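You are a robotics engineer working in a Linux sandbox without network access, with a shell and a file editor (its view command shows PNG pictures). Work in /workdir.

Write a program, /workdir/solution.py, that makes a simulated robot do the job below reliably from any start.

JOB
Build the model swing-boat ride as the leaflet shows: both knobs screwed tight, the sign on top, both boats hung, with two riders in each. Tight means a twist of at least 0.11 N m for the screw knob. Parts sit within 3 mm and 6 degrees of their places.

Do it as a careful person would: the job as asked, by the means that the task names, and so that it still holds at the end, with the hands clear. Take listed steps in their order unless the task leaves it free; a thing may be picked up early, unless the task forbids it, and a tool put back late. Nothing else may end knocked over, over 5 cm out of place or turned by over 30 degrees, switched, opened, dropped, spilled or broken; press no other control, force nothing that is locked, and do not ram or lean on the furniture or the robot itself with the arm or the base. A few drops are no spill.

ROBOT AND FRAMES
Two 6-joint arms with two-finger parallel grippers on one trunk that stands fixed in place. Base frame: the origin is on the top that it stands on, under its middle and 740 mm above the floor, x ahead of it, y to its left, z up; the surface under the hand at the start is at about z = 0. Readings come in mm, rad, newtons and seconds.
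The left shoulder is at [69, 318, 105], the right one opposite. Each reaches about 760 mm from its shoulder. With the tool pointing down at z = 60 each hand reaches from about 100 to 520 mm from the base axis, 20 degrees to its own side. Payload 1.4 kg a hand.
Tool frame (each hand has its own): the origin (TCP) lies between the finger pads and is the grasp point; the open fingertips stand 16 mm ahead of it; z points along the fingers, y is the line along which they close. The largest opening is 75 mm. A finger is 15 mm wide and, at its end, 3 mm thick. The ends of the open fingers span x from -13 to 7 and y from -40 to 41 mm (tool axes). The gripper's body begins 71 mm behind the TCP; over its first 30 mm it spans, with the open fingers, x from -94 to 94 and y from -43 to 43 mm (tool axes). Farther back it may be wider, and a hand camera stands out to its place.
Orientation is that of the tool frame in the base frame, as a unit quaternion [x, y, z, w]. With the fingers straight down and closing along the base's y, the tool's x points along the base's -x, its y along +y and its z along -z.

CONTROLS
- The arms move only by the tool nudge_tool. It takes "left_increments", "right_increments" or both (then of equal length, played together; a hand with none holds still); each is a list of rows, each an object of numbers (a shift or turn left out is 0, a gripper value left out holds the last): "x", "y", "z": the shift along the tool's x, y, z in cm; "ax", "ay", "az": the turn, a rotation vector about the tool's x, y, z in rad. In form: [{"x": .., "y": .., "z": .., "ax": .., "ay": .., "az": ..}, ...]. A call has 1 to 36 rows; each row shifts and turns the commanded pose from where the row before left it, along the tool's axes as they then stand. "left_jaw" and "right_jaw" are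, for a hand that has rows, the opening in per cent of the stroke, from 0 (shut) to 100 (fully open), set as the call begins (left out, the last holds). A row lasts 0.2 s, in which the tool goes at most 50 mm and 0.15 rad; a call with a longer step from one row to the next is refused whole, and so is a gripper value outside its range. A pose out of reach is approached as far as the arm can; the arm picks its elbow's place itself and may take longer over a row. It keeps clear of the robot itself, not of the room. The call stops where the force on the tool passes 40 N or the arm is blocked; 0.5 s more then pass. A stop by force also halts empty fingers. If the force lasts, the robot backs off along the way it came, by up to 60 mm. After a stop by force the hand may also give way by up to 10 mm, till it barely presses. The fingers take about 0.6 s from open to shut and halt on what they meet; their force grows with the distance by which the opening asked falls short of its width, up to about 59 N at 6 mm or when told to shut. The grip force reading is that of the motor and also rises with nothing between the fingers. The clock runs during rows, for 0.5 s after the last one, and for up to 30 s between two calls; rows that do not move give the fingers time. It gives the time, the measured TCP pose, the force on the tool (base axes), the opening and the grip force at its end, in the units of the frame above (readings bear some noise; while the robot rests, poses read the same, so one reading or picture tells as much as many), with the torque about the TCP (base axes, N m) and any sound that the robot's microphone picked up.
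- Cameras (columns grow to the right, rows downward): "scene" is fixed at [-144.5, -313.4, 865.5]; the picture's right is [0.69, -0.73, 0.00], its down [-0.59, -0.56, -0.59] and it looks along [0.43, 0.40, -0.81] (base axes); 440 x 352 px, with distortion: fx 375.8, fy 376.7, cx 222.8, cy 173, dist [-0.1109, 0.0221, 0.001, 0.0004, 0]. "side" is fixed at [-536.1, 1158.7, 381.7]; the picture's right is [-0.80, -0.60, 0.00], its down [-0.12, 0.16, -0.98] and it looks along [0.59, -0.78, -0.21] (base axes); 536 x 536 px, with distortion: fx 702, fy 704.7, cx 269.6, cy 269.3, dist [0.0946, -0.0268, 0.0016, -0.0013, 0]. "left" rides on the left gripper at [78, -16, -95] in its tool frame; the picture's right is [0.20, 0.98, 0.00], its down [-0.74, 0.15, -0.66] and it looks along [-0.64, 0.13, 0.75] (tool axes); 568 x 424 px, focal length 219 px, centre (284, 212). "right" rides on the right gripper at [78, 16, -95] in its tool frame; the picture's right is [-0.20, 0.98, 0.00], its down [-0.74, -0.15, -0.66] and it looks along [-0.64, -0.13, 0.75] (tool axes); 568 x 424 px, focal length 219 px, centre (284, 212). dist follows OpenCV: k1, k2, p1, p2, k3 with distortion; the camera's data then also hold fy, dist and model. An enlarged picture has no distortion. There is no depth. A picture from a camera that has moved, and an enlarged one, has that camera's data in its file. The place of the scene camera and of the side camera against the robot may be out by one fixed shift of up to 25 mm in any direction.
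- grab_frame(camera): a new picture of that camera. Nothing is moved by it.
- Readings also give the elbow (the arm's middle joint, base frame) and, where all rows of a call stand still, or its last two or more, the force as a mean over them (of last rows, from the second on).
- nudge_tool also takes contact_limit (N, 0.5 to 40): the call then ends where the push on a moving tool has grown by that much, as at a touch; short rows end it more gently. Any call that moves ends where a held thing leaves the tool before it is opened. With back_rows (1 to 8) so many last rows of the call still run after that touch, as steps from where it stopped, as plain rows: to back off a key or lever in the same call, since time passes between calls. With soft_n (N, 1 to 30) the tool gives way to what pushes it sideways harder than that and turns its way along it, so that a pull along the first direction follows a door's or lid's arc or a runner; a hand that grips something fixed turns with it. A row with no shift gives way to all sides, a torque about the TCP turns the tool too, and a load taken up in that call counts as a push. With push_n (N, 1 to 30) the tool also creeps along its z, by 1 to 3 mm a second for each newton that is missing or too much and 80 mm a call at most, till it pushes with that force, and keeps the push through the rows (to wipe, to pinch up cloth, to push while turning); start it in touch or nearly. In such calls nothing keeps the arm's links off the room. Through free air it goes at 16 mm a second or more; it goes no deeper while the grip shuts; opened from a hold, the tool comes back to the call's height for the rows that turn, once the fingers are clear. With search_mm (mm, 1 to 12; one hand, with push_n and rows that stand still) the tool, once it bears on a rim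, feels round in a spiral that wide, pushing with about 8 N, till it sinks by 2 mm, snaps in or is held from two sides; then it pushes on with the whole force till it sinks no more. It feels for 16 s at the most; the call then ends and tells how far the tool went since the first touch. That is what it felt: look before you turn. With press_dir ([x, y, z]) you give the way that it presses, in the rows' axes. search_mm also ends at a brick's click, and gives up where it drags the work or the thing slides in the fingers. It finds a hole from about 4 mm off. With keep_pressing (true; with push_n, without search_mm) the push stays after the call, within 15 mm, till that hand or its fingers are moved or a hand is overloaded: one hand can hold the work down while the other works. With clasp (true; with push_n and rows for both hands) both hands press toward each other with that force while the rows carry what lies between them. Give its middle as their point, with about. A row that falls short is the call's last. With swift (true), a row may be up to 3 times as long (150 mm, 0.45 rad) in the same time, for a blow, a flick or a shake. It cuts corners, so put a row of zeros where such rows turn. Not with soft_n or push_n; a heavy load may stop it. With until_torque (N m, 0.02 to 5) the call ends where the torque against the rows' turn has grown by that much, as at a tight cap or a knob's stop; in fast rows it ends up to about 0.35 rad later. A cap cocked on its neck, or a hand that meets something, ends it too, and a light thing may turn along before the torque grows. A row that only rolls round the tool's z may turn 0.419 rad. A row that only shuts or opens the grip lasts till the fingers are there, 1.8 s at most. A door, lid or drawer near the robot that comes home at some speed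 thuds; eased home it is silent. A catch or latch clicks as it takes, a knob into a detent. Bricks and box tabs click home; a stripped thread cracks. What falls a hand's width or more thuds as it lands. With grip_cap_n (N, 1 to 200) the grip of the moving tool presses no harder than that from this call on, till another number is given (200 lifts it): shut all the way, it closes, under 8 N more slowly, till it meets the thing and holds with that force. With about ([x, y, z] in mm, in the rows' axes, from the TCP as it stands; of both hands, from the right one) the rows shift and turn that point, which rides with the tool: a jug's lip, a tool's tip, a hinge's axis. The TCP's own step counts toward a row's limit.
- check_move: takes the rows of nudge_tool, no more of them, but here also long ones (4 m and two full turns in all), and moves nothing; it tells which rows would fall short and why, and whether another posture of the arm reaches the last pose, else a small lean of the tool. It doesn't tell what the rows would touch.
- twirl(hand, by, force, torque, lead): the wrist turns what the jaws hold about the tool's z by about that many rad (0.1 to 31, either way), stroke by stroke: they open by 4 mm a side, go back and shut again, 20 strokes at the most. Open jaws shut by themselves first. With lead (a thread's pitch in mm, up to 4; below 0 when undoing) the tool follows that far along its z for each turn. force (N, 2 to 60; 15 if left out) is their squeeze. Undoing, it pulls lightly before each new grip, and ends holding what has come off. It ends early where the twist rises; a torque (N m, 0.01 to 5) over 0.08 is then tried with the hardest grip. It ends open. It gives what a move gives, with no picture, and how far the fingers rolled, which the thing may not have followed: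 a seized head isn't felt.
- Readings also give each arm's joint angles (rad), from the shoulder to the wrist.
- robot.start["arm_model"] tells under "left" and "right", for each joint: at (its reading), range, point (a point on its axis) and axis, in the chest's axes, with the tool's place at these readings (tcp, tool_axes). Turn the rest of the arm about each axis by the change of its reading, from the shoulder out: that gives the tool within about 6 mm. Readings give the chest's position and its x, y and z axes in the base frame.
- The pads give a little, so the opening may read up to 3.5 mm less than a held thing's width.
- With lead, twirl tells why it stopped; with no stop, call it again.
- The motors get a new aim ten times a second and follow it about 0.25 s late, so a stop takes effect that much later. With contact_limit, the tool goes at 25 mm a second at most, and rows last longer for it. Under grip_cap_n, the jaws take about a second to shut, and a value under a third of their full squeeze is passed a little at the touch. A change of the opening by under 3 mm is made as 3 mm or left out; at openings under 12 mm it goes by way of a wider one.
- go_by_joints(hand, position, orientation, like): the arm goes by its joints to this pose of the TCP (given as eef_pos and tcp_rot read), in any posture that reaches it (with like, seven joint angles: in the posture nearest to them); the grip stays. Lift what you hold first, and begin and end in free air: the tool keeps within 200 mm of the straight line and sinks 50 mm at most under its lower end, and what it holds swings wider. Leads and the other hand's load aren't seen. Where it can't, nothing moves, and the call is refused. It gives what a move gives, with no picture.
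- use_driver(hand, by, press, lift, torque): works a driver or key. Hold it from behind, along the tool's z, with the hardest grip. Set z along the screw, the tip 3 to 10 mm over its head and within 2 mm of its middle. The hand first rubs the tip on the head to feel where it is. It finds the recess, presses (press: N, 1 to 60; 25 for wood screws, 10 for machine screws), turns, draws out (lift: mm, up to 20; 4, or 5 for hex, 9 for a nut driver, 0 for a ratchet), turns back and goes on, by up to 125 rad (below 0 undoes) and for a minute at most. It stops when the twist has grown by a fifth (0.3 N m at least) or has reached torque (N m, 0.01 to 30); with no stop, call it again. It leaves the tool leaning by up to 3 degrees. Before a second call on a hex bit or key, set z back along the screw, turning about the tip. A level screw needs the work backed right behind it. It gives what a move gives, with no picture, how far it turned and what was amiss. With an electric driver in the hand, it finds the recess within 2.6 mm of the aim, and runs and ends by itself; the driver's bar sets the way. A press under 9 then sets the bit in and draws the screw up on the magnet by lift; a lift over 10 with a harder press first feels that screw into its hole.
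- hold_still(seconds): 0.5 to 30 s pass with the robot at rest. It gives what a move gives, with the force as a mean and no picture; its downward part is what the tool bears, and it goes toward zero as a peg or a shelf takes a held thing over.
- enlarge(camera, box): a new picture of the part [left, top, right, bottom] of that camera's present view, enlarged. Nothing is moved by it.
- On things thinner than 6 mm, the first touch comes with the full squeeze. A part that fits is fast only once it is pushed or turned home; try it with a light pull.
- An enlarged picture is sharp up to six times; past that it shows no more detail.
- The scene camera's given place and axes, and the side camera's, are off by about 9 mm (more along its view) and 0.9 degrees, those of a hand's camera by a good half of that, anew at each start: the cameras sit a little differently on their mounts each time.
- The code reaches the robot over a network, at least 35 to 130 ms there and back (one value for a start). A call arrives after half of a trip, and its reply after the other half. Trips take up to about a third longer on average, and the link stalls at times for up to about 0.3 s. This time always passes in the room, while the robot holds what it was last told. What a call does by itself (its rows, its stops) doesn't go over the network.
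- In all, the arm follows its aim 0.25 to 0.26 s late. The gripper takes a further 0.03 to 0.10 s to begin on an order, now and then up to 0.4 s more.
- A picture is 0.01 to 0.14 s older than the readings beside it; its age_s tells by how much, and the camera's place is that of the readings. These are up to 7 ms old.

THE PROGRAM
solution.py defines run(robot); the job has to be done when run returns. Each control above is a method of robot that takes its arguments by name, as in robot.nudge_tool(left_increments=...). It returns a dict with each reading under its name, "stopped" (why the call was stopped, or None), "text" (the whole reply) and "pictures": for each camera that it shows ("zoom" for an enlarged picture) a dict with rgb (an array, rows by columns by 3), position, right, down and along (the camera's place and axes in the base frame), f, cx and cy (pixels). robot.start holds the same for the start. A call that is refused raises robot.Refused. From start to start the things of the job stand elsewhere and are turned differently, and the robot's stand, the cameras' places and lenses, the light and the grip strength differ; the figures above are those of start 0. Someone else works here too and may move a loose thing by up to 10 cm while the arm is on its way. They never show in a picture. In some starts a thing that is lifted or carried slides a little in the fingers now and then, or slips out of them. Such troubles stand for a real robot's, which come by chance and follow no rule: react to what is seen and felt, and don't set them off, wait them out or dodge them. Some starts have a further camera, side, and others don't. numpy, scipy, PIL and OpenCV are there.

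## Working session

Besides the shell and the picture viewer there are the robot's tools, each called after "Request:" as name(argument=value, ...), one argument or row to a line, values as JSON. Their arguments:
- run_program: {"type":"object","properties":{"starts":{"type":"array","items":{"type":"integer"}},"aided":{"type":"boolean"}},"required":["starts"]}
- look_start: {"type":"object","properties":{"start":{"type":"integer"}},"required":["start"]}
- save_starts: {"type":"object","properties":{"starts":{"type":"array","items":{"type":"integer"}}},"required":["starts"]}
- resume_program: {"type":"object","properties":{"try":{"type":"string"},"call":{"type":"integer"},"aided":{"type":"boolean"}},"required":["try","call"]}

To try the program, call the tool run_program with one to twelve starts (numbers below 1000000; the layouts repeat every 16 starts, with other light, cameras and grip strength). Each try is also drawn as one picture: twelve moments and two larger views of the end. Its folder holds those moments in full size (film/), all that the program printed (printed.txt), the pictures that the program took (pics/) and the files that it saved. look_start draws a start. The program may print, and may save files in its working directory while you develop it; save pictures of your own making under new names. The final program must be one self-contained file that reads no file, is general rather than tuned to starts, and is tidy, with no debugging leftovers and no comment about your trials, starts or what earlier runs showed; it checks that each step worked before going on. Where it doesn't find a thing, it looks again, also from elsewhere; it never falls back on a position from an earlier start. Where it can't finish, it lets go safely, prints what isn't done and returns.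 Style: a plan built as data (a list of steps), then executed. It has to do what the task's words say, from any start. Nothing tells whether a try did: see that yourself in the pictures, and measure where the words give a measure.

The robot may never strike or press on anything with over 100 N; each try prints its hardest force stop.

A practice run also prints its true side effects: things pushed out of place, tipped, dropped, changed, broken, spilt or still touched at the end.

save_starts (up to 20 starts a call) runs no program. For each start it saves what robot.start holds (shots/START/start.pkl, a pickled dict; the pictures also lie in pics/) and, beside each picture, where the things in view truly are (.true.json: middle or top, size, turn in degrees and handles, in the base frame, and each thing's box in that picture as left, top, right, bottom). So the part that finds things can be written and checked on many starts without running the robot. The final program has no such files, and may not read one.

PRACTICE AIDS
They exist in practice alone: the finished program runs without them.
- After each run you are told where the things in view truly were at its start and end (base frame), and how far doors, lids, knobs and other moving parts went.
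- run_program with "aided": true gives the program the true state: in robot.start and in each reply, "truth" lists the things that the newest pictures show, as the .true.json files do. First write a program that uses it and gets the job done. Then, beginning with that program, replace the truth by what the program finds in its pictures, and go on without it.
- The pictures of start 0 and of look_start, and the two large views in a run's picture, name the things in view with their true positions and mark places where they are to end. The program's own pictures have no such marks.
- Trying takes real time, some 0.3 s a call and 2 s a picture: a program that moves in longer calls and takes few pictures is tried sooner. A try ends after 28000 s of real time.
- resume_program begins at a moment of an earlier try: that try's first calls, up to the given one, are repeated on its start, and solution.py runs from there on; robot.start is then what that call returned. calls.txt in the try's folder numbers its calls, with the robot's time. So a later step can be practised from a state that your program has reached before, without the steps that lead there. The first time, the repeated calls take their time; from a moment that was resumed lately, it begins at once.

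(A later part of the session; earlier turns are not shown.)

```bash
cd /workdir/dev; cat p8_act.py p8a_find.py p8b_scout.py
```

```text
# ---------------------------------------------------------------- moving and looking

FULL_GRIP = 200
STANDING = spread(1, 1, 0.05, 0.02, 0.02, 1)


class Hands:
    """The robot's controls, wrapped so that every reply and picture goes into the world's state."""

    def __init__(self, robot):
        self.robot, self.world, self.shapes = robot, World(), kit_shapes()
        self.left, self.right = self.arms = [Arm(self.world, name, robot.start) for name in ("left", "right")]
        for kind, count in KIT.items():
            for _ in range(count):
                Body(self.world, kind, self.shapes[kind], None, np.eye(4), spread()).found = False
        self.elbow_room, self.surveyed = ARMS_APART + 12, False
        self.base = next(body for body in self.world.bodies if body.kind == "base")
        self.fixtures = [(Shape([box((-400, 900), (-1100, 1100), (-50, 0), "")], spacing=300), np.eye(4))]

    def things(self, *kinds):
        return [body for body in self.world.bodies if body.found and body.kind in (kinds or self.shapes)]

    def missing(self):
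        return [body for body in self.world.bodies if not body.found]

    def other(self, arm):
        return self.arms[arm is self.arms[0]]

    def space(self, arm, skip=(), alone=False):
        return Space(arm, None if alone else self.other(arm), self.fixtures, skip)

    def call(self, control, **arguments):
        try:
            reply = getattr(self.robot, control)(**arguments)
        except self.robot.Refused as refusal:
            for arm in self.arms:
                arm.command = arm.aim = arm.q
            raise Setback(f"a move was refused: {refusal}") from refusal
        for arm in self.arms:
            arm.read(reply)
        return reply

    def send(self, arm, commands, **options):
        """Leads the arm's command through these joint angles, a row each."""
        rows = arm.rows(commands)
        for first in range(0, len(rows), 36):
            reply = self.call("nudge_tool", **{arm.name + "_increments": rows[first:first + 36]}, **options)
            if reply["stopped"] or any("out of reach" in key for key in reply):
                arm.command = arm.aim = arm.q
                self.elbow_room = min(self.elbow_room + 20 * ("other arm" in reply["text"]), 2 * ARMS_APART)
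                raise Setback(f"the {arm.name} arm stopped: {reply['stopped'] or 'out of reach'}")
        arm.aim = arm.q

    def follow(self, arm, postures, pace=30.0, free=True):
        """Goes through the postures at about `pace` mm a row; each joint's command leads by its friction."""
        commands, here, aim = [], arm.q, arm.q if free else arm.aim
        for q in postures:
            rates = [arm.kin.jacobian(p) @ (q - aim) for p in (aim, q, (aim + q) / 2)]
            far = max(max(np.linalg.norm(rate[:3]), 300 * np.linalg.norm(rate[3:])) for rate in rates)
            step = q - here
            way = np.sign(step) * (abs(step) > 0.001)
            commands += list(np.linspace(aim, q, int(far / pace) + 2)[1:] + way * arm.band)
            here = aim = q
        self.send(arm, commands)
        arm.aim, short = aim, (arm.command - way * arm.band - arm.q) * (abs(step) > 0.002)
        if free and abs(short).max() > 0.03:
            arm.command = arm.command - short
        elif free:
            arm.command = arm.command - 0.4 * short
            arm.band = np.clip(arm.band + 0.1 * short * way * (abs(step) > 0.01), 0.3 * FRICTION, 2 * FRICTION)

    def glide(self, arm, T, pace=6.0, free=True):
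        """Takes the tool straight to a pose nearby."""
        start, step = arm.pose, gap(arm.pose, T)
        count = int(max(np.linalg.norm(step[:3]) / 15, np.linalg.norm(step[3:]) / 0.1)) + 1
        self.follow(arm, [arm.joints_near(between(start, T, (k + 1) / count)) for k in range(count)], pace, free)

    def travel(self, arm, T, skip=()):
        goal = arm.joints_for(T)
        if arm.kin.room(goal) < 0.015:
            raise Setback(f"the {arm.name} arm can't reach there")
        route = self.space(arm, skip).route(goal, arm.width)
        before = ([arm.q] + route)[-2]
        near = 45 / max(abs(goal - before) @ arm.levers(goal), 45)
        if near < 1 or len(route) > 1:
            self.follow(arm, route[:-1] + [goal + (before - goal) * min(near, 0.9)])
        self.follow(arm, [goal], 12)

    def jaw(self, arm, opening, cap=FULL_GRIP):
        self.send(arm, [arm.command], grip_cap_n=cap, **{arm.name + "_jaw": float(np.clip(100 * opening / STROKE, 0, 100))})

    def view(self, arm):
        arm.viewed = arm.pose
        return Picture(self.robot.grab_frame(camera=arm.name)["pictures"][arm.name], arm.camera)

    def zoom(self, arm, point, radius):
        """An enlarged picture of a ball round a point."""
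        seen, size = apply(inverse(arm.camera.pose), point), arm.lens.size
        half = size / size[1] * np.clip(radius * arm.lens.f / max(seen[2], 40), size[1] / 12, 150)
        middle = np.clip(arm.lens.project(seen), half, size - half)
        frame = np.r_[middle - half, middle + half].round().astype(int).tolist()
        return Picture(self.robot.enlarge(camera=arm.name, box=frame)["pictures"]["zoom"], arm.camera)

    def study(self, pictures, extra=()):
        """Updates the world from pictures; gives how well each thing in view matched."""
        return self.world.fit(pictures, self.things() + list(extra))


# ---------------------------------------------------------------- finding things

KIT = {"base": 1, "board": 2, "frame": 2, "beam": 1, "boat": 2, "knob": 2, "rider": 4, "sign": 1}
# Kind: search step (mm), step and span of its turn (degrees), the colour that gives it away.
SEARCH = {"base": (8, 5, 180, "lawn"), "board": (10, 5, 180, "wood"), "frame": (4, 8, 180, "red"),
          "beam": (4, 3, 180, "yellow"), "boat": (4, 8, 180, "orange"), "knob": (3, 360, 360, "blue"),
          "sign": (3, 10, 180, "white"), "rider": (2.5, 360, 360, "blue")}
FLAT = "base", "board"
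SURE = 0.58, 0.72
AREA = (60, 560), (-440, 760)


def grid(step, area=AREA):
    return np.stack(np.meshgrid(*(np.arange(low, high, step) for low, high in area)), -1).reshape(-1, 2)


class Skin:
    """Points spread evenly over a shape's coloured faces, with their normals and colours."""

    def __init__(self, shape):
        count = 900 if shape.radius > 130 else 260
        solids = [solid for solid in shape.solids if solid.colour in COLOURS]
        triangles = np.vstack([solid.triangles for solid in solids])
        areas = np.linalg.norm(np.cross(triangles[:, 1] - triangles[:, 0], triangles[:, 2] - triangles[:, 0]), axis=1)
        pick = np.searchsorted(np.cumsum(areas) / areas.sum(), (np.arange(count) + 0.5) / count)
        a, b = np.sqrt(np.arange(count) * 0.7549 % 1), np.arange(count) * 0.5698 % 1
        points = np.einsum("nk,nkj->nj", np.c_[1 - a, a * (1 - b), a * b], triangles[pick])
        normals = np.vstack([solid.normals for solid in solids])[pick]
        colours = np.concatenate([[solid.colour] * len(solid.triangles) for solid in solids])[pick]
        bare = np.all([solid.depth(points + 0.3 * normals) > 0 for solid in shape.solids], axis=0)
        self.points, self.normals, self.colours = points[bare], normals[bare], colours[bare]


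def shadow(picture, scene):
    """Marks the pixels that the shapes cover."""
    covered = np.zeros(picture.size[::-1], np.uint8)
    for shape, T in scene:
        for solid in shape.solids:
            corners = apply(T, solid.corners)
            if corners[:, 2].max() > 20:
                pixels = picture.project(np.maximum(corners, [-np.inf, -np.inf, 8]))
                cv2.fillConvexPoly(covered, cv2.convexHull(pixels.round().astype(np.int32)), 1)
    return covered


def floor_points(picture, height):
    """Where each pixel's ray meets a level plane (far away where it doesn't)."""
    C = picture.camera.pose
    rays = picture.rays(grid(1, [(0, size) for size in picture.size])) @ C[:3, :3].T
    return (C[:3, 3] + rays * (height - C[2, 3]) / np.minimum(rays[:, 2:], -1e-3)).reshape(*picture.size[::-1], 3)


class Evidence:
    """What one picture's colours say for and against a kind of thing standing somewhere."""

    def __init__(self, picture, shape, covering, boards):
        self.picture, self.skin, self.view = picture, Skin(shape), inverse(picture.camera.pose)
        self.names, self.layers = np.unique(self.skin.colours, return_inverse=True)
        cover, wood = (shadow(picture, [(body.shape, self.view @ body.pose) for body in bodies]) for bodies in (covering, boards))
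        levels = [cv2.morphologyEx(likeness(picture.rgb, name), cv2.MORPH_CLOSE, np.ones((5, 5))) for name in self.names]
        levels = np.array([cv2.GaussianBlur(level, (0, 0), 1.0) for level in levels])
        telling = np.array([wood | (name != "white") for name in self.names]) * (1 - cover)
        worth = 0.6 * levels + 1.4 * np.max(levels * telling, axis=0) - 0.8 + 1e-4
        self.worth = np.pad(worth * telling, ((0, 0), (1, 1), (1, 1)))

    def read(self, points, layers):
        """Above 0 for each point that has its colour, below 0 if not; 0 where the picture tells nothing."""
        seen = apply(self.view, points)
        pixels = np.clip(self.picture.project(seen) + 1.5, 0, self.picture.size + 1).astype(int)
        return self.worth[layers, pixels[..., 1], pixels[..., 0]] * (seen[..., 2] > 30)

    def weigh(self, spots, T):
        """For the thing at T, shifted to each spot: its matching area, that as a share, and the share in view."""
        points, normals = apply(T, self.skin.points), self.skin.normals @ T[:3, :3].T
        facing = np.maximum(unit(self.picture.camera.pose[:3, 3] - spots - points.mean(0)) @ normals.T, 0)
        used = facing.max(0) > 0
        facing, worth = facing[:, used], self.read(spots[:, None] + points[used], self.layers[used])
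        matching, whole = np.sum(facing * worth, 1), facing.sum(1)
        return matching, matching / whole, np.sum(facing * (worth != 0), 1) / whole


class Finder(Hands):
    """Finds the kit's things in the hands' pictures."""

    def calibrate(self, picture, arm):
        """Learns a camera's colour cast from the grey table, and from the fingers where it sits on its hand."""
        spots, rgb = floor_points(picture, 0)[..., :2], picture.rgb
        table = np.all((spots > np.array(AREA)[:, 0]) & (spots < np.array(AREA)[:, 1] - [100, 0]), axis=2)
        table &= (np.ptp(rgb, axis=2) < 0.33 * rgb.max(2)) & (rgb.max(2) > 0.35) & (rgb.max(2) < 0.9)
        if table.sum() > 2000:
            gains = np.clip(GREY / np.median(rgb[table] / rgb[table][:, 1:2], axis=0), 0.8, 1.25)
            arm.camera.gains, picture.rgb = arm.camera.gains * gains, (rgb * gains).astype(np.float32)
        start, fits = self.world.save(), []
        for ahead in (-12, 0, 12, 20):
            self.world.restore(start)
            arm.camera.local = arm.camera.local @ shift(z=ahead)
            fits.append((sum(self.world.fit([picture], arm.fingers).values()), self.world.save()))
        self.world.restore(max(fits, key=lambda fit: fit[0])[1])

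    def floor(self, spots):
        """Height of what a thing would stand on at each spot (x, y)."""
        heights = np.zeros(len(spots))
        for body in self.things(*FLAT):
            local = apply(inverse(body.pose), np.c_[spots, heights])
            heights[np.all(abs(local[:, :2]) < body.shape.high[:2], axis=1)] = body.shape.high[2]
        return heights

    def evidence(self, picture, body):
        covering = [other for other in self.world.bodies if other.shape and other.found and other is not body
                    and (other.kind not in FLAT or other.kind == body.kind)]
        return Evidence(picture, body.shape, covering, self.things(*FLAT))

    def guesses(self, picture, body, area):
        """Poses at which a thing would cover patches of its own colours, the best first."""
        shape, (step, turn_step, span, telltale) = body.shape, SEARCH[body.kind]
        evidence, spots = self.evidence(picture, body), grid(step, area)
        spots = np.c_[spots, self.floor(spots) * (body.kind not in FLAT)]
        if body.kind not in FLAT:
            spots = spots[np.linalg.norm(spots - picture.camera.pose[:3, 3], axis=1) < 2.5 * picture.f]
            spots = spots[(spots[:, 2] > 0) | (len(self.things("board")) == KIT["board"])]
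        middle = next(solid for solid in shape.solids if solid.colour == telltale).middle
        rest = shift(z=14) if body.kind == "beam" else np.eye(4)
        rest = pose(-apply(rest, middle) * [1, 1, 0]) @ rest
        near = np.c_[circle(4, 4), np.zeros(4)] + apply(rest, middle)
        spots = spots[evidence.read(spots[:, None] + near, list(evidence.names).index(telltale)).max(1) > 0]
        if not len(spots):
            return []
        rests = [spin(Z, yaw) @ rest for yaw in range(-180, span - 180, turn_step)]
        matching, share, shown = np.transpose([evidence.weigh(spots, T) for T in rests], (1, 0, 2))
        matching[(share < 0.35 * shown) | (shown < 0.55)], found = 0, []
        while matching.max() > 0 and len(found) < 3:
            way, k = np.unravel_index(matching.argmax(), matching.shape)
            found.append(pose(spots[k]) @ rests[way])
            matching[:, np.linalg.norm(spots - spots[k], axis=1) < 0.7 * shape.radius] = 0
        return found

    def adopt(self, picture, body, guess, least, anew=True):
        """Tries a thing at a guessed pose; it stays there if its outline then matches the picture's edges this well."""
        world, start, fits = self.world, self.world.save(), []
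        if anew and any(apart(other.shape, other.pose, body.shape, shift(z=6) @ guess, 5) < -4 for other in self.things()
                        if other is not body and (other.kind in FLAT) == (body.kind in FLAT)):
            return False
        natural = body.pose if body.found else spin(Z, -90)
        ways = sorted((guess, guess @ spin(Z, 180)), key=lambda T: -T[:3, 0] @ natural[:3, 0])
        for T in ways if body.kind == "boat" else ways[:1]:
            if anew:
                body.put(None, T, spread(60, 60, 3 if body.kind == "beam" else 0.05, 0.02, 0.02, 15), pose(T[:3, 3]))
            body.found = True
            world.anchor(picture, body, T, SEARCH[body.kind][0] * (1 if body.kind in FLAT else 0.6))
            fits.append((world.fit([picture], [body]).get(body, 0), world.save()))
            world.restore(start)
        match, fitted = fits[-1] if fits[-1][0] > fits[0][0] + 0.1 else fits[0]
        world.restore(fitted if match > least else start)
        if match > least:
            body.sightings = 1
        return match > least

    def discover(self, picture, kinds):
        """Looks through a picture for the things of these kinds that are not yet found."""
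        for kind in kinds:
            for body in [body for body in self.world.bodies if body.kind == kind and not body.found]:
                if not any(self.adopt(picture, body, T, SURE[kind in FLAT]) for T in self.guesses(picture, body, AREA)):
                    break

    def confirm(self, picture, body, match):
        """Where a thing matched poorly, seeks it round its place; it counts as lost if its colours are gone from there."""
        if match > SURE[body.kind in FLAT] - 0.1:
            body.sightings += 1
            return
        _, (share,), (shown,) = self.evidence(picture, body).weigh(np.zeros((1, 3)), body.pose)
        if shown < 0.6 or np.linalg.norm((inverse(picture.camera.pose) @ body.pose)[:3, 3]) > 2.3 * picture.f:
            return
        area = np.clip(body.pose[:2, 3:] + [-125, 125], *np.array(AREA).T[..., None])
        least = max(SURE[body.kind in FLAT], match + 0.15)
        if not any(self.adopt(picture, body, T, least) for T in self.guesses(picture, body, area)):
            body.found = share > -0.15 * shown and (match > 0.3 or body.sightings > 1)


# ---------------------------------------------------------------- choosing where to look from

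STANCES = (190, 205, 15), (250, 215, 20), (220, 290, 35)
POSTS = (220, 230, 30), (290, 190, 30), (300, 270, 30), (370, 160, 30), (380, 240, 30)
PARKED = {"left": (80, 230, 250, 30), "right": (-50, 230, 250, 30)}


class Scout(Finder):
    """Takes the hands' cameras to where they show the most."""

    def rise(self, _):
        """Lifts both hands from where they start, and tips their cameras toward the table."""
        for arm in self.arms:
            T = arm.pose
            across = np.cross(unit((T[:3, 3] - arm.kin.points[0]) * [1, 1, 0]), Z)
            if T[2, 3] < 180:
                self.follow(arm, [arm.joints_near(pose(T[:3, 3] + Z * up, turn(across * np.radians(tilt)) @ T[:3, :3]))
                                  for up, tilt in ((20, 0), (50, 8), (80, 18), (115, 30))], 15)

    def park(self, arm):
        self.travel(arm, arm.posted(*PARKED[arm.name]))

    def make_way(self, arm, poses):
        """Parks the other arm if it stands near any of these tool poses."""
        other = self.other(arm)
        if min(between_balls(*arm.balls(arm.joints_near(T)), *other.balls(other.q)) for T in poses) < self.elbow_room:
            self.park(other)

    def sight(self, arm, points):
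        """How well (0 to 1) the hand's camera shows each point."""
        C = arm.camera.pose
        seen = apply(inverse(C), points)
        distance = np.linalg.norm(seen, axis=1)
        clear = arm.lens.holds(arm.lens.project(seen), 22) & (seen[:, 2] > 30)
        clear[clear] = cast(unit(seen[clear]), self.world.scene(C))[0] > distance[clear] - 6
        return clear * np.minimum(350 / distance, 1) ** 2

    def vantages(self, arm, worth, stances):
        """Free poses round the arm's own base, each with what its view is worth, the best first."""
        space, rated = self.space(arm), []
        for azimuth, stance, roll in itertools.product(range(-60, 76, 15), stances, (0, -35, 35, -70, 70)):
            T = arm.posted(azimuth, *stance, roll)
            q = arm.joints_for(T)
            if arm.kin.room(q) > 0.04:
                with arm.supposing(q):
                    rated.append((worth(arm) * (1 - abs(roll) / 700), T, q))
        rated.sort(key=lambda entry: -entry[0])
        return ((value, T) for value, T, q in rated if space.room(q, arm.width, 17) >= 16)

    def views(self, arms, interest, most):
        """Yields an arm and its picture from one vantage after another; interest rates spots (x, y) on the table."""
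        cells, visited = grid(30), []
        points, fresh = np.c_[cells, np.full(len(cells), BASE_TOP + 3)], np.ones(len(cells))
        for _ in range(most):
            weights = interest(cells) * fresh
            wanted = weights > 0
            worth = lambda arm: self.sight(arm, points[wanted]) @ weights[wanted]
            offers = [(value, T, arm) for arm in arms for value, T in itertools.islice(
                (offer for offer in self.vantages(arm, worth, STANCES)
                 if all(np.linalg.norm(gap(offer[1], old) * [1, 1, 1, 150, 150, 150]) > 80 for old in visited)), 1)]
            if not offers:
                return
            _, T, arm = max(offers, key=lambda offer: offer[0])
            visited.append(T)
            self.travel(arm, T)
            fresh *= 1 - 0.75 * self.sight(arm, points)
            yield arm, self.view(arm)

    def post(self, poses, point, radius):
        """Takes the right hand's camera to where it will show the left hand's work at these poses from another side."""
        left, right = self.arms
        postures = [left.joints_near(T) for T in poses]
        centres, radii = (np.concatenate(parts) for parts in zip(*map(left.balls, postures)))
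        with left.supposing(postures[0]):
            edges = np.vstack([apply(body.pose, body.shape.points) for body in self.things()])
            edges = edges[np.linalg.norm(edges - point, axis=1) < radius]
            edges, own = edges[::len(edges) // 50 + 1], unit(point - left.camera.pose[:3, 3])

            def worth(arm):
                if between_balls(centres, radii, *arm.balls(arm.q)) < self.elbow_room:
                    return -1.0
                return self.sight(arm, edges).mean() * np.linalg.norm(np.cross(own, unit(point - arm.camera.pose[:3, 3])))

            present = worth(right)
            best, T = next(self.vantages(right, worth, POSTS), (0, right.posted(*PARKED["right"])))
        if present < 0.8 * best:
            self.travel(right, T)

    def cover(self, bodies, cells, margin=10):
        """Which spots lie under or beside these things."""
        near = np.zeros(len(cells), bool)
        for body in bodies:
            local = apply(inverse(body.pose), np.c_[cells, np.zeros(len(cells))])[:, :2]
            near |= np.all(abs(local) < body.shape.high[:2] + margin, axis=1)
        return near

    def interest(self, cells):
        """Where a look may help: at things seen only once, and wherever a missing thing could be."""
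        weights = 3.0 * self.cover([body for body in self.things() if body.sightings < 2], cells, 25)
        if len(self.things("board")) < KIT["board"]:
            weights += 0.5 * ~self.cover(self.things(*FLAT), cells) * (abs(cells[:, 0] - 310) < 170)
        for body in self.missing():
            last_seen = np.linalg.norm(cells - body.pose[:2, 3], axis=1) < 110
            weights += (0.05 + (last_seen if body.sightings else self.cover(self.things("board"), cells))) / len(self.missing())
        return weights

    def scan(self, picture, extra=()):
        """Follows the known things in a picture, mends those that don't match, finds new ones; gives the first matches."""
        match = self.study([picture], extra)
        for body in self.things():
            if body in match and body.parent is None:
                self.confirm(picture, body, match[body])
        self.discover(picture, KIT)
        return match

    def search(self, most):
        """Looks from one place after another, till every thing has been seen twice."""
        for arm, picture in self.views(self.arms, self.interest, most):
            self.scan(picture, arm.fingers)
            if sum(body.sightings > 1 for body in self.things()) == sum(KIT.values()):
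                break

    def survey(self, _):
        """Learns both arms' errors on the base, then finds every thing of the kit."""
        left, right, base = self.left, self.right, self.base
        self.fixtures[1:] = [(Shape([box((200, 900), (-500, 900), (0, 175), "")], spacing=100), np.eye(4))]
        between_arms = lambda cells: np.exp(-np.sum(((cells - [280, 180]) / [130, 170]) ** 2, 1))
        on_base = lambda cells: self.cover([base], cells, 25)
        for arm, interest in ((left, between_arms), (right, on_base)):
            for count, (_, picture) in enumerate(self.views([arm], interest, 6)):
                if count == 0:
                    self.calibrate(picture, arm)
                if any(self.adopt(picture, base, T, 0.72, arm is left) for T in self.guesses(picture, base, AREA)):
                    break
            else:
                raise Setback(f"the {arm.name} camera does not find the base")
            for _, picture in self.views([left], on_base, 2) if arm is left else [(arm, picture)]:
                self.scan(picture, arm.fingers)
        self.search(14)
        if len(self.things("board")) < KIT["board"]:
            raise Setback("the boards with the parts are not found")
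        far = max(apply(board.pose, board.shape.corners)[:, 0].max() for board in self.things("board"))
        self.fixtures[-1] = Shape([box((0, 100), (-250, 600), (0, 300), "")], spacing=100), shift(far + 10) @ spin(Y, 25)
        self.surveyed = True
```

```bash
cd /workdir/dev; cat p9_steps.py
```

```text
# ---------------------------------------------------------------- handling the parts

IN_HAND = spread(0.8, 0.3, 0.8, 0.5, 0.6, 0.5)
CREEP = spread(0.8, 0.12, 0.8, 0.25, 0.7, 0.25)
SLID = spread(2.5, 0.2, 2.5, 0.5, 3.5, 0.5)
TURNS = {"frame": (0, 180), "beam": (0, 180), "sign": (0,), "boat": (0,), "knob": ALL_ROUND, "rider": ALL_ROUND}
SEEN, GONE = 0.35, 0.12


def upright(T, height):
    return shift(*T[:2, 3], height) @ spin(Z, heading(T))


class Handler(Scout):
    """Picks things up and lets them go."""

    def look(self, arms, point, radius):
        """Looks closely at a spot; a camera that has moved far also takes in its whole view."""
        pictures = [self.view(arm) for arm in arms if np.linalg.norm(gap(arm.viewed, arm.pose) * [1, 1, 1, 200, 200, 200]) > 25]
        return self.study(pictures + [self.zoom(arm, point, radius) for arm in arms])

    def watch(self, point, radius, shaken=0.0, slide=CREEP):
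        """Looks with both hands at a spot, after a move in which the held thing may have slid or touched."""
        arm = self.left
        if arm.held:
            arm.held.loosen(slide * (0.5 + 2 * shaken), arm.pose)
        if shaken:
            arm.forget(0.2 * shaken)
            self.base.loosen(STANDING * shaken)
        match = self.look(self.arms, point, radius)
        if arm.held and arm.held.kind != "rider" and match.get(arm.held, 1) < SEEN:
            self.regain(arm)
        return match

    def regain(self, arm):
        """Finds the held thing again after it has swivelled between the pads."""
        thing, world, fits = arm.held, self.world, []
        pictures = [self.view(each) for each in self.arms]
        pictures += [self.zoom(each, apply(thing.pose, thing.shape.middle), thing.shape.radius + 15) for each in self.arms]
        start, pads = world.save(), arm.pose @ shift(z=8)
        for angle in sorted(range(-40, 41, 8), key=abs):
            world.restore(start)
            thing.put(arm, pads @ spin(Y, angle) @ inverse(pads) @ thing.pose, SLID, pads)
            fits.append((world.fit(pictures, [thing]).get(thing, 0), world.save()))
            if fits[-1][0] > 2 * SEEN:
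                break
        match, fitted = max(fits, key=lambda fit: fit[0])
        world.restore(fitted if match > SEEN else start)
        if match <= SEEN:
            raise Setback(f"the {thing.kind} is not seen in the hand")

    def ends(self, arm, thing, stations):
        """The merit of each grip with which the arm can have the thing at the stations and let go at the first."""
        space, merits = self.space(arm, [thing], True), {}
        for grip in grips_for(thing.kind):
            merit = space.merit([T @ grip.pose for T in stations], [grip.release] + [grip.width] * (len(stations) - 1), 1.0)
            if merit is not None:
                merits[grip.azimuth, grip.tilt] = merit
        return merits

    def choose(self, arm, thing, T, ends):
        """The best grip for taking the thing from the pose T to one of the ends; None if there is none."""
        space, rated = self.space(arm, [thing], True), {}
        for grip in grips_for(thing.kind):
            keys = [((grip.azimuth + turned) % 360, grip.tilt) for turned in TURNS[thing.kind]]
            if any(key in ends for key in keys):
                merit = space.merit([shift(z=up) @ T @ grip.pose for up in (0, grip.hover)], [grip.opening] * 2, 1.0)
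                if merit is not None:
                    rated[grip] = merit + grip.merit + max(ends[key] for key in keys if key in ends)
        return max(rated, key=rated.get, default=None)

    def turned(self, arm, stations):
        """The turn about its own axis in which the held thing is best brought to the stations."""
        space, rated = self.space(arm, [arm.held], True), {}
        for width in (arm.grip.release, arm.width):
            for turned in TURNS[arm.held.kind]:
                poses = [T @ spin(Z, turned) @ inverse(arm.held.local) for T in stations]
                merit = space.merit(poses, [width] + [arm.width] * (len(poses) - 1), 0.4)
                if merit is not None:
                    rated[turned] = merit
            if rated:
                return spin(Z, max(rated, key=rated.get))
        raise Setback(f"the {arm.held.kind} can't be brought to its place as it is held")

    def check(self, arm, thing, planned):
        """Makes sure, in the hand's whole view, that a thing still stands about where it was planned for."""
        picture = self.view(arm)
        if self.scan(picture).get(thing, 1) < GONE and self.study([picture]).get(thing, 1) < GONE:
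            thing.found = False
        turns_matter = len(TURNS.get(thing.kind, ())) < 3
        if not thing.found or np.linalg.norm(gap(planned, thing.pose) * [1, 1, 1, 60, 60, 60 * turns_matter]) > 18:
            raise Setback(f"the {thing.kind} is not where it was")

    def reach(self, arm, thing, grip):
        """Brings the open fingers round the thing from above, making sure that it is still there."""
        over = lambda height: shift(z=height) @ thing.pose @ grip.pose
        hover, planned = grip.hover, thing.pose
        self.make_way(arm, [over(hover), over(0)])
        self.jaw(arm, grip.opening)
        self.travel(arm, over(hover))
        self.check(arm, thing, planned)
        for height, lower in ((hover, hover / 3), (hover / 3, 0), (0, 0)):
            if self.look([arm], apply(thing.pose, grip.point), 40).get(thing, 0) < SEEN:
                self.check(arm, thing, planned)
            if np.linalg.norm(gap(arm.pose, over(height))[:3]) > (4 if height else 1.5):
                self.glide(arm, over(height))
            if height:
                self.glide(arm, over(lower))

    def grasp(self, arm, thing, grip):
        self.reach(arm, thing, grip)
        self.jaw(arm, 0)
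        if not grip.width - 4 < arm.width < grip.width + 2:
            self.jaw(arm, grip.opening)
            thing.found = False
            raise Setback(f"the fingers missed the {thing.kind}")
        off = apply(inverse(arm.pose) @ thing.pose, grip.point)[1]
        thing.put(arm, arm.pose @ shift(y=-off) @ inverse(arm.pose) @ thing.pose, IN_HAND, arm.pose)
        arm.held, arm.grip = thing, grip

    def pick(self, arm, thing, grip):
        self.grasp(arm, thing, grip)
        self.glide(arm, shift(z=grip.hover) @ arm.pose, 4)
        thing.loosen(SLID * 0.6, arm.pose)
        self.look([arm], apply(thing.pose, thing.shape.middle), thing.shape.radius)

    def carry(self, arm, T, pace=6.0, free=True):
        """Takes the held thing straight to a pose nearby."""
        self.glide(arm, T @ inverse(arm.held.local), pace, free)

    def lean_to(self, arm, *poses, pace=2.5):
        """Aims the held thing at these poses in turn; it stays behind where it meets something."""
        self.follow(arm, [arm.joints_near(T @ inverse(arm.held.local)) for T in poses], pace, False)

    def settle(self, arm, T, point, tolerance, tries=5):
        """Brings the held thing to a pose, till its point is within the tolerance (mm across, mm up, degrees turned)."""
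        for _ in range(tries):
            miss = apply(arm.held.pose, point) - apply(T, point)
            turned = np.degrees(gap(T, arm.held.pose)[5])
            if np.all(abs(np.r_[np.linalg.norm(miss[:2]), miss[2], turned]) < tolerance):
                break
            self.carry(arm, T)

    def stir(self, arm, T, force, sway, twist):
        """Pushes the held thing down toward a pose while it sways (mm) and twists (degrees) less and less."""
        lead, commands = arm.lead(-force * Z, T[:3, 3]), []
        for row in range(30):
            size, phase = min(1, (row + 1) / 3, (29 - row) / 12), 2 * np.pi * row
            stirred = T @ shift(size * sway * np.sin(phase / 7), size * sway * np.sin(phase / 9.5))
            q = arm.joints_near(stirred @ spin(Z, size * twist * np.sin(phase / 8.2)) @ inverse(arm.held.local))
            commands.append(q + lead * min(1, (row + 2) / 18))
        self.send(arm, commands)

    def let_go(self, arm, parent, T, doubt):
        """Stops pushing and opens the fingers; the thing is then taken to stand at T, on this parent."""
        self.send(arm, [(arm.command + arm.q) / 2, arm.q])
        arm.held.put(parent, T, doubt)
        arm.held = None
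        self.jaw(arm, arm.grip.release)

    def withdraw(self, arm):
        """Takes the open fingers clear of what they stand round."""
        space, T = self.space(arm), arm.pose

        def worth(end):
            rooms = [space.room(arm.joints_for(between(T, end, k / 4)), arm.width, 14) for k in range(1, 5)]
            return 3 * min(rooms) + sum(rooms) - 10 * np.linalg.norm(gap(T, end)[3:])

        self.glide(arm, max((shift(z=up) @ T @ shift(z=-back) @ spin(Y, -tilt)
                             for up, back in ((0, 38), (18, 26), (30, 12), (38, 0), (-8, 38)) for tilt in (0, 8, 16, -8)),
                            key=worth))

    def free_spots(self, thing, arms):
        """Poses at which a thing can stand by itself, those that lie best for these arms first."""
        cells, footprint = grid(20), circle(np.linalg.norm(thing.shape.high[:2]) + 5, 8)
        floors = np.array([self.floor(cells + corner) for corner in footprint])
        outward = [cells - arm.kin.points[0, :2] for arm in arms]
        cost = sum((np.linalg.norm(way, axis=1) - 380) ** 2 for way in outward)
        others = [(body.shape, body.pose) for body in self.things() if body is not thing and body.kind != "board"]
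        for k in np.argsort(cost):
            facing = np.degrees(np.mean([np.arctan2(*way[k, ::-1]) for way in outward]))
            T = shift(*cells[k], floors[0, k] - thing.shape.low[2]) @ spin(Z, facing - 90)
            if np.ptp(floors[:, k]) == 0 and all(apart(*other, thing.shape, T, 40) >= 40 for other in others + self.fixtures[1:]):
                yield T

    def stand(self, arm, T):
        """Sets the held thing down at a pose."""
        thing, T = arm.held, T @ self.turned(arm, [T, shift(z=25) @ T])
        self.make_way(arm, [T @ inverse(thing.local)])
        self.travel(arm, shift(z=25) @ T @ inverse(thing.local))
        thing.loosen(SLID, arm.pose)
        for height in (7, -1.5):
            self.look([arm], T[:3, 3] + 15 * Z, 60)
            self.carry(arm, shift(z=height) @ T, 3, height > 0)
        self.let_go(arm, None, upright(thing.pose, T[2, 3]), STANDING * 2.5)
        self.withdraw(arm)
        self.scan(self.view(arm))

    def put_down(self, arm):
        for T in itertools.islice(self.free_spots(arm.held, [arm]), 0, 60, 3):
            with contextlib.suppress(Setback):
                if arm.held:
                    self.stand(arm, T)

    def abandon(self, arm):
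        """Lowers the held thing where it is till it touches something, and lets it go."""
        height = apply(arm.held.pose, arm.held.shape.corners)[:, 2].min()
        with contextlib.suppress(Setback):
            self.send(arm, [arm.joints_near(shift(z=-height * k / 8) @ arm.pose) for k in range(1, 9)], contact_limit=12)
        self.let_go(arm, None, arm.held.pose, STANDING)
        self.withdraw(arm)

    def relay(self, thing, ends):
        """The right arm stands a thing where the left one can take it from."""
        left, right = self.arms
        for T in itertools.islice(self.free_spots(thing, self.arms), 40):
            if self.choose(left, thing, T, ends):
                grip = self.choose(right, thing, thing.pose, self.ends(right, thing, [T, shift(z=25) @ T]))
                if grip:
                    self.pick(right, thing, grip)
                    return self.stand(right, T)
        raise Setback(f"no hand can take the {thing.kind}")

    def fetch(self, kind, stations):
        """The left hand takes a loose thing of this kind so that it can bring it to the stations."""
        loose = sorted((thing for thing in self.things(kind) if thing.parent is None),
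                       key=lambda thing: np.linalg.norm(gap(thing.pose, stations[0])[:3]))
        if not loose:
            raise Setback(f"no loose {kind} is found")
        ends = self.ends(self.left, loose[0], stations)
        if not ends:
            raise Setback(f"the place of the {kind} is out of reach")
        for relayed in (False, True):
            if relayed:
                self.relay(loose[0], ends)
            for thing in loose:
                grip = self.choose(self.left, thing, thing.pose, ends)
                if grip:
                    return self.pick(self.left, thing, grip)
        raise Setback(f"the left hand can't take the {kind}")
```

```bash
cd /workdir/dev; cat p9a_build.py
```

```text
# ---------------------------------------------------------------- fitting the parts

class Fitter(Handler):
    """Each routine begins with the part held over its place and ends with the fingers open round it."""

    def offset(self, thing, place, point=(0, 0, 0)):
        """How far a point of a thing is from where it belongs, in the place's axes."""
        return apply(inverse(place()) @ thing.pose, point) - point

    def best_way(self, arm, ways, poses):
        """The way for which these poses of the held thing leave the hand the most room."""
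        space = self.space(arm, [arm.held])

        def worth(way):
            merit = space.merit([T @ inverse(arm.held.local) for T in poses(way)], [arm.width] * 2, 0.4)
            return -np.inf if merit is None else merit

        return max(ways, key=worth)

    def tuck(self, arm, place, half, depth, tilt, roll):
        """Feeds a tenon into its slot: a tilted corner finds the slot's walls, then the part is set upright."""
        def at(along, across, height, part=1.0, way=None):
            u, w = way or best
            corner = half[0] * u + half[1] * w - depth * Z
            leaning = turn(np.cross(Z, u * tilt + w * roll) * np.radians(part))
            return place() @ pose(corner + along * u + across * w + (depth + height) * Z, leaning) @ shift(*-corner)

        thing, (length, width) = arm.held, half[2]
        best = self.best_way(arm, [(s * length, t * width) for s in SIDES for t in SIDES],
                             lambda way: [at(-5, -3, 4, way=way), at(3, 2.5, -4.5, way=way)])
        corner = half[0] * best[0] + half[1] * best[1] - depth * Z
        sunk = lambda: depth - self.offset(thing, place, corner)[2]
        overshoot = lambda: abs(self.offset(thing, place, corner) @ width)
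        for dip in (2.0, 2.8, 1.2, 3.4, 2.2, 1.5):
            self.carry(arm, at(-5, -3, 4))
            self.watch(place()[:3, 3], half[0] + 22, 0.3)
            self.settle(arm, at(-5, -3, 2.5), corner, (1.3, 1.3, 0.6))
            self.lean_to(arm, at(-5, -3, -dip), at(-3, 3.5, -dip - 0.5), at(3, 2.5, -4.5), pace=1.5)
            if sunk() > 1 + overshoot() / 2:
                self.lean_to(arm, at(3, 0.5, -5, 0), at(2, 0, -9, 0))
                if sunk() < 6.5 and overshoot() < 3.5:
                    self.stir(arm, at(1.5, 0, -9, 0), 0.5, 1.5, 1.8)
            if sunk() > 5.5:
                self.lean_to(arm, place())
                self.stir(arm, place(), 1.5, 1, 1)
                self.watch(place()[:3, 3], half[0] + 22, 1)
                if self.offset(thing, place)[2] < 2.5:
                    return self.let_go(arm, self.base, place(), spread(1, 1, 1.5, 1, 1, 1))
            self.glide(arm, shift(z=max(0.0, sunk()) + 4) @ arm.pose, 3, False)
        raise Setback(f"the {thing.kind} does not go into its slot")

    def fit_frame(self, arm, place, _):
        self.tuck(arm, place, (30, 6, (Y, X)), TENON_DEPTH, 6, 7)

    def fit_sign(self, arm, place, _):
        self.tuck(arm, place, (12, 3, (X, Y)), TAB_DEPTH, 9, 9)

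    def fit_beam(self, arm, place, base):
        """Lowers the beam's two holes over the frames' studs."""
        at = lambda height: place() @ shift(z=height)
        height = lambda: self.offset(arm.held, place)[2]
        for _ in range(6):
            self.carry(arm, at(26))
            self.watch(place()[:3, 3], 110, 0.3)
            self.settle(arm, at(23.5), np.zeros(3), (0.8, 1.2, 0.3))
            self.lean_to(arm, at(16), pace=1.5)
            if height() > 18.3:
                self.stir(arm, at(16), 0, 2, 1)
            if height() < 18.3:
                self.lean_to(arm, at(0))
                self.stir(arm, at(0), 1.5, 1, 0.5)
                self.watch(place()[:3, 3], 110, 1)
                if height() < 2.5:
                    return self.let_go(arm, base, place(), spread(1, 1, 1.5, 1, 1, 1))
            self.glide(arm, shift(z=26 - height()) @ arm.pose, 3, False)
        raise Setback("the beam does not go over the studs")

    def fit_knob(self, arm, place, base):
        """Sets the knob on its stud, where the thread takes it up."""
        at = lambda height: place() @ shift(z=height)
        knob = arm.held
        for _ in range(8):
            self.carry(arm, at(12))
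            self.watch(place()[:3, 3] + 10 * Z, 28)
            self.settle(arm, at(11), np.zeros(3), (0.4, 1, 5), 8)
            self.lean_to(arm, at(8), pace=1)
            self.stir(arm, at(7.5), 2.5, 0.8, 0)
            self.watch(place()[:3, 3] + 10 * Z, 28, 0.2)
            height = self.offset(knob, place)[2]
            if height < 7.6:
                return self.let_go(arm, base, at(height), spread(0.5, 0.5, 0.5, 0.3, 0.3))
        raise Setback("the knob does not take the thread")

    def fit_boat(self, arm, place, base):
        """Brings the hook in over the bar from behind and lowers it between the collars."""
        for behind, above, pace in ((28, 17, 10), (0, 16, 5)):
            self.carry(arm, place() @ shift(0, behind, above), pace)
            self.watch(apply(place(), PIVOT * Z), 45)
            self.settle(arm, place() @ shift(0, behind, above), PIVOT * Z, (1.5, 2, 2))
        self.hang(arm, place)

    def hang(self, arm, place):
        self.settle(arm, place() @ shift(z=4), PIVOT * Z, (0.7, 1.5, 1.5))
        self.lean_to(arm, place() @ shift(z=-0.7))
        self.watch(apply(place(), PIVOT * Z), 45, 0.3)
        boat = arm.held
        self.let_go(arm, self.base, place() @ shift(self.offset(boat, place, PIVOT * Z)[0]), spread(1, 0.5, 0.5, 0, 0.5, 1))
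        self.swung(boat)

    def swung(self, boat, amount=1.0):
        boat.loosen(spread(0.3, 0.1, 0.1, 3, 0.7, 1) * amount, boat.pose @ shift(z=PIVOT))

    def fit_rider(self, arm, place, boat):
        """Slips the tilted rider's low edge into the seat and sets it upright; the hanging boat follows."""
        def at(ahead, height, part=1.0, way=None):
            u = best if way is None else way
            leaning = turn(np.cross(Z, u) * np.radians(12 * part))
            return place() @ pose(ahead * u + (SEAT_DEPTH + height) * Z, leaning) @ shift(*-8.8 * u)

        rider, seat = arm.held, lambda: apply(place(), SEAT_DEPTH * Z)
        best = self.best_way(arm, [unit(np.r_[way, 0]) for way in circle(1, 12)],
                             lambda way: [at(4, 5, way=way), at(10, -3.5, way=way)])
        for _ in range(8):
            self.carry(arm, at(4.5, 5), 10)
            self.swung(boat)
            self.watch(seat(), 30)
            self.settle(arm, at(4.5, 2.2), 8.8 * best, (0.6, 0.8, 5), 6)
            self.lean_to(arm, at(5, -1), at(10, -3.5), pace=1.5)
            self.lean_to(arm, at(10, -4.5, 0.5), at(9.5, -7, 0), pace=1.5)
            self.swung(boat, 2)
            self.watch(seat(), 30, 0.3)
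            off = self.offset(rider, place)
            if off[2] < SEAT_DEPTH - 3.8 and np.linalg.norm(off[:2]) < 3.5:
                self.let_go(arm, boat, place(), spread(0.7, 0.7, 3, 1.5, 1.5))
                return self.swung(boat, 2)
            self.glide(arm, shift(z=SEAT_DEPTH - off[2] + 5) @ arm.pose, 3, False)
        raise Setback("the rider does not go into its seat")


class Screwing:
    """Turns a knob down its stud stroke by stroke, with a grip so light that it slips once the knob is seated.

    A firm grip then turns it on till the base begins to follow on the table, which takes some 0.24 N m,
    or till the soft wrist lags so far behind its aim that the twist is as great.
    """
    LIGHT_GRIP, STEP, LAG_LIMIT = 15, 5, 1.9

    def __init__(self, hands, arm, knob, place):
        self.hands, self.arm, self.knob, self.place = hands, arm, knob, place
        self.grip, self.first, self.last = self.widest_sweep()
        self.angle = self.first

    def widest_sweep(self):
        """The grip that can turn the knob the farthest at a time, with the first and last angle of a stroke."""
        place, (hold,), sweeps = self.place(), HOLDS["knob"], []
        ends = self.hands.ends(self.arm, self.knob, [place, place @ shift(z=hold.hover)])
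        for azimuth, tilt in ends:
            keys = [((azimuth - turned) % 360, tilt) for turned in range(0, 131, 10)]
            merits = [ends[key] for key in itertools.takewhile(ends.__contains__, keys)]
            sweeps.append((len(merits) + min(merits) + np.mean(merits) - abs(tilt - 15) / 15, azimuth, tilt, len(merits) - 1))
        _, azimuth, tilt, steps = max(sweeps, default=(0, 0, 0, 0))
        if steps < 3:
            raise Setback("the hand has no room to turn the knob")
        return Grip(hold, 0, tilt), azimuth, azimuth - 10 * steps

    @property
    def height(self):
        return apply(inverse(self.place()), self.knob.pose[:3, 3])[2]

    def at(self, angle, up=0.0):
        return self.place() @ shift(z=self.height + up) @ spin(Z, angle) @ self.grip.pose

    def sweep(self, end, gripping):
        """Turns the hand about the knob's axis; gives how far (degrees) it stays behind."""
        angles = np.linspace(self.angle, end, int(abs(end - self.angle) / 13) + 2)[1:]
        postures = [self.arm.joints_near(self.at(angle, -1.5 * gripping)) for angle in angles]
        self.angle = end
        self.hands.follow(self.arm, postures, 26, not gripping)
        return np.degrees(gap(self.at(end), self.arm.pose)[5])

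    def aim(self, up=0.0):
        """Sees how high the knob stands, and centres the open fingers on it."""
        hands, arm = self.hands, self.arm
        self.knob.put(hands.base, self.place() @ shift(z=self.height), spread(0.4, 0.4, 0.4, 0.3, 0.3))
        hands.base.loosen(STANDING * 0.5)
        hands.look([arm], self.place()[:3, 3] + 10 * Z, 28)
        if np.linalg.norm(gap(arm.pose, self.at(self.angle, up))[:3]) > 1.5:
            hands.glide(arm, self.at(self.angle, up))

    def facing(self):
        """Sees how the base is turned (rad)."""
        self.hands.base.loosen(spread(1, 1, 0.05, 0.02, 0.02, 3), self.place())
        self.hands.study([self.hands.view(arm) for arm in self.hands.arms])
        return np.radians(heading(self.place()))

    @contextlib.contextmanager
    def stroke(self, force):
        """Within this, the fingers hold the knob at the beginning of a stroke."""
        hands, arm = self.hands, self.arm
        if self.angle != self.first:
            self.sweep(self.first, False)
        self.aim()
        try:
            hands.jaw(arm, 0, force)
            if arm.width < self.grip.width - 4:
                raise Setback("the knob is not on its stud")
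            yield
        finally:
            hands.send(arm, [arm.q])
            hands.jaw(arm, self.grip.release)

    def resists(self):
        """Turns in short steps; tells whether the knob is tight before the stroke ends."""
        lags, facing = [0, 0], self.facing()
        while self.angle > self.last:
            lags = lags[-2:] + [self.sweep(self.angle - self.STEP, True)]
            before, facing = facing, self.facing()
            if np.median(lags) > self.LAG_LIMIT or np.degrees(wrap(before - facing)) > 0.4 * self.STEP:
                return True
        return False

    def run(self):
        hands, arm, hover = self.hands, self.arm, self.grip.hover
        poses = [self.at(angle, up) for angle in range(self.last, self.first + 1, 10) for up in (0, hover)]
        hands.make_way(arm, poses)
        hands.jaw(arm, self.grip.release)
        hands.travel(arm, self.at(self.angle, hover))
        hands.post(poses, self.place()[:3, 3], 60)
        hands.check(arm, hands.base, hands.base.pose)
        for up in (hover / 2, 0):
            self.aim(up)
        for _ in range(0, int(360 * self.height / PITCH), self.first - self.last):
            with self.stroke(self.LIGHT_GRIP):
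                self.sweep(self.last, True)
        if self.height > 2:
            raise Setback("the knob does not go down its thread")
        for _ in range(0, 720, self.first - self.last):
            with self.stroke(FULL_GRIP):
                if self.resists():
                    break
        else:
            raise Setback("the knob does not get tight")
        self.knob.put(hands.base, self.place(), spread(0.3, 0.3, 0.15, 0.2, 0.2))
        hands.glide(arm, self.at(self.angle, hover))
```

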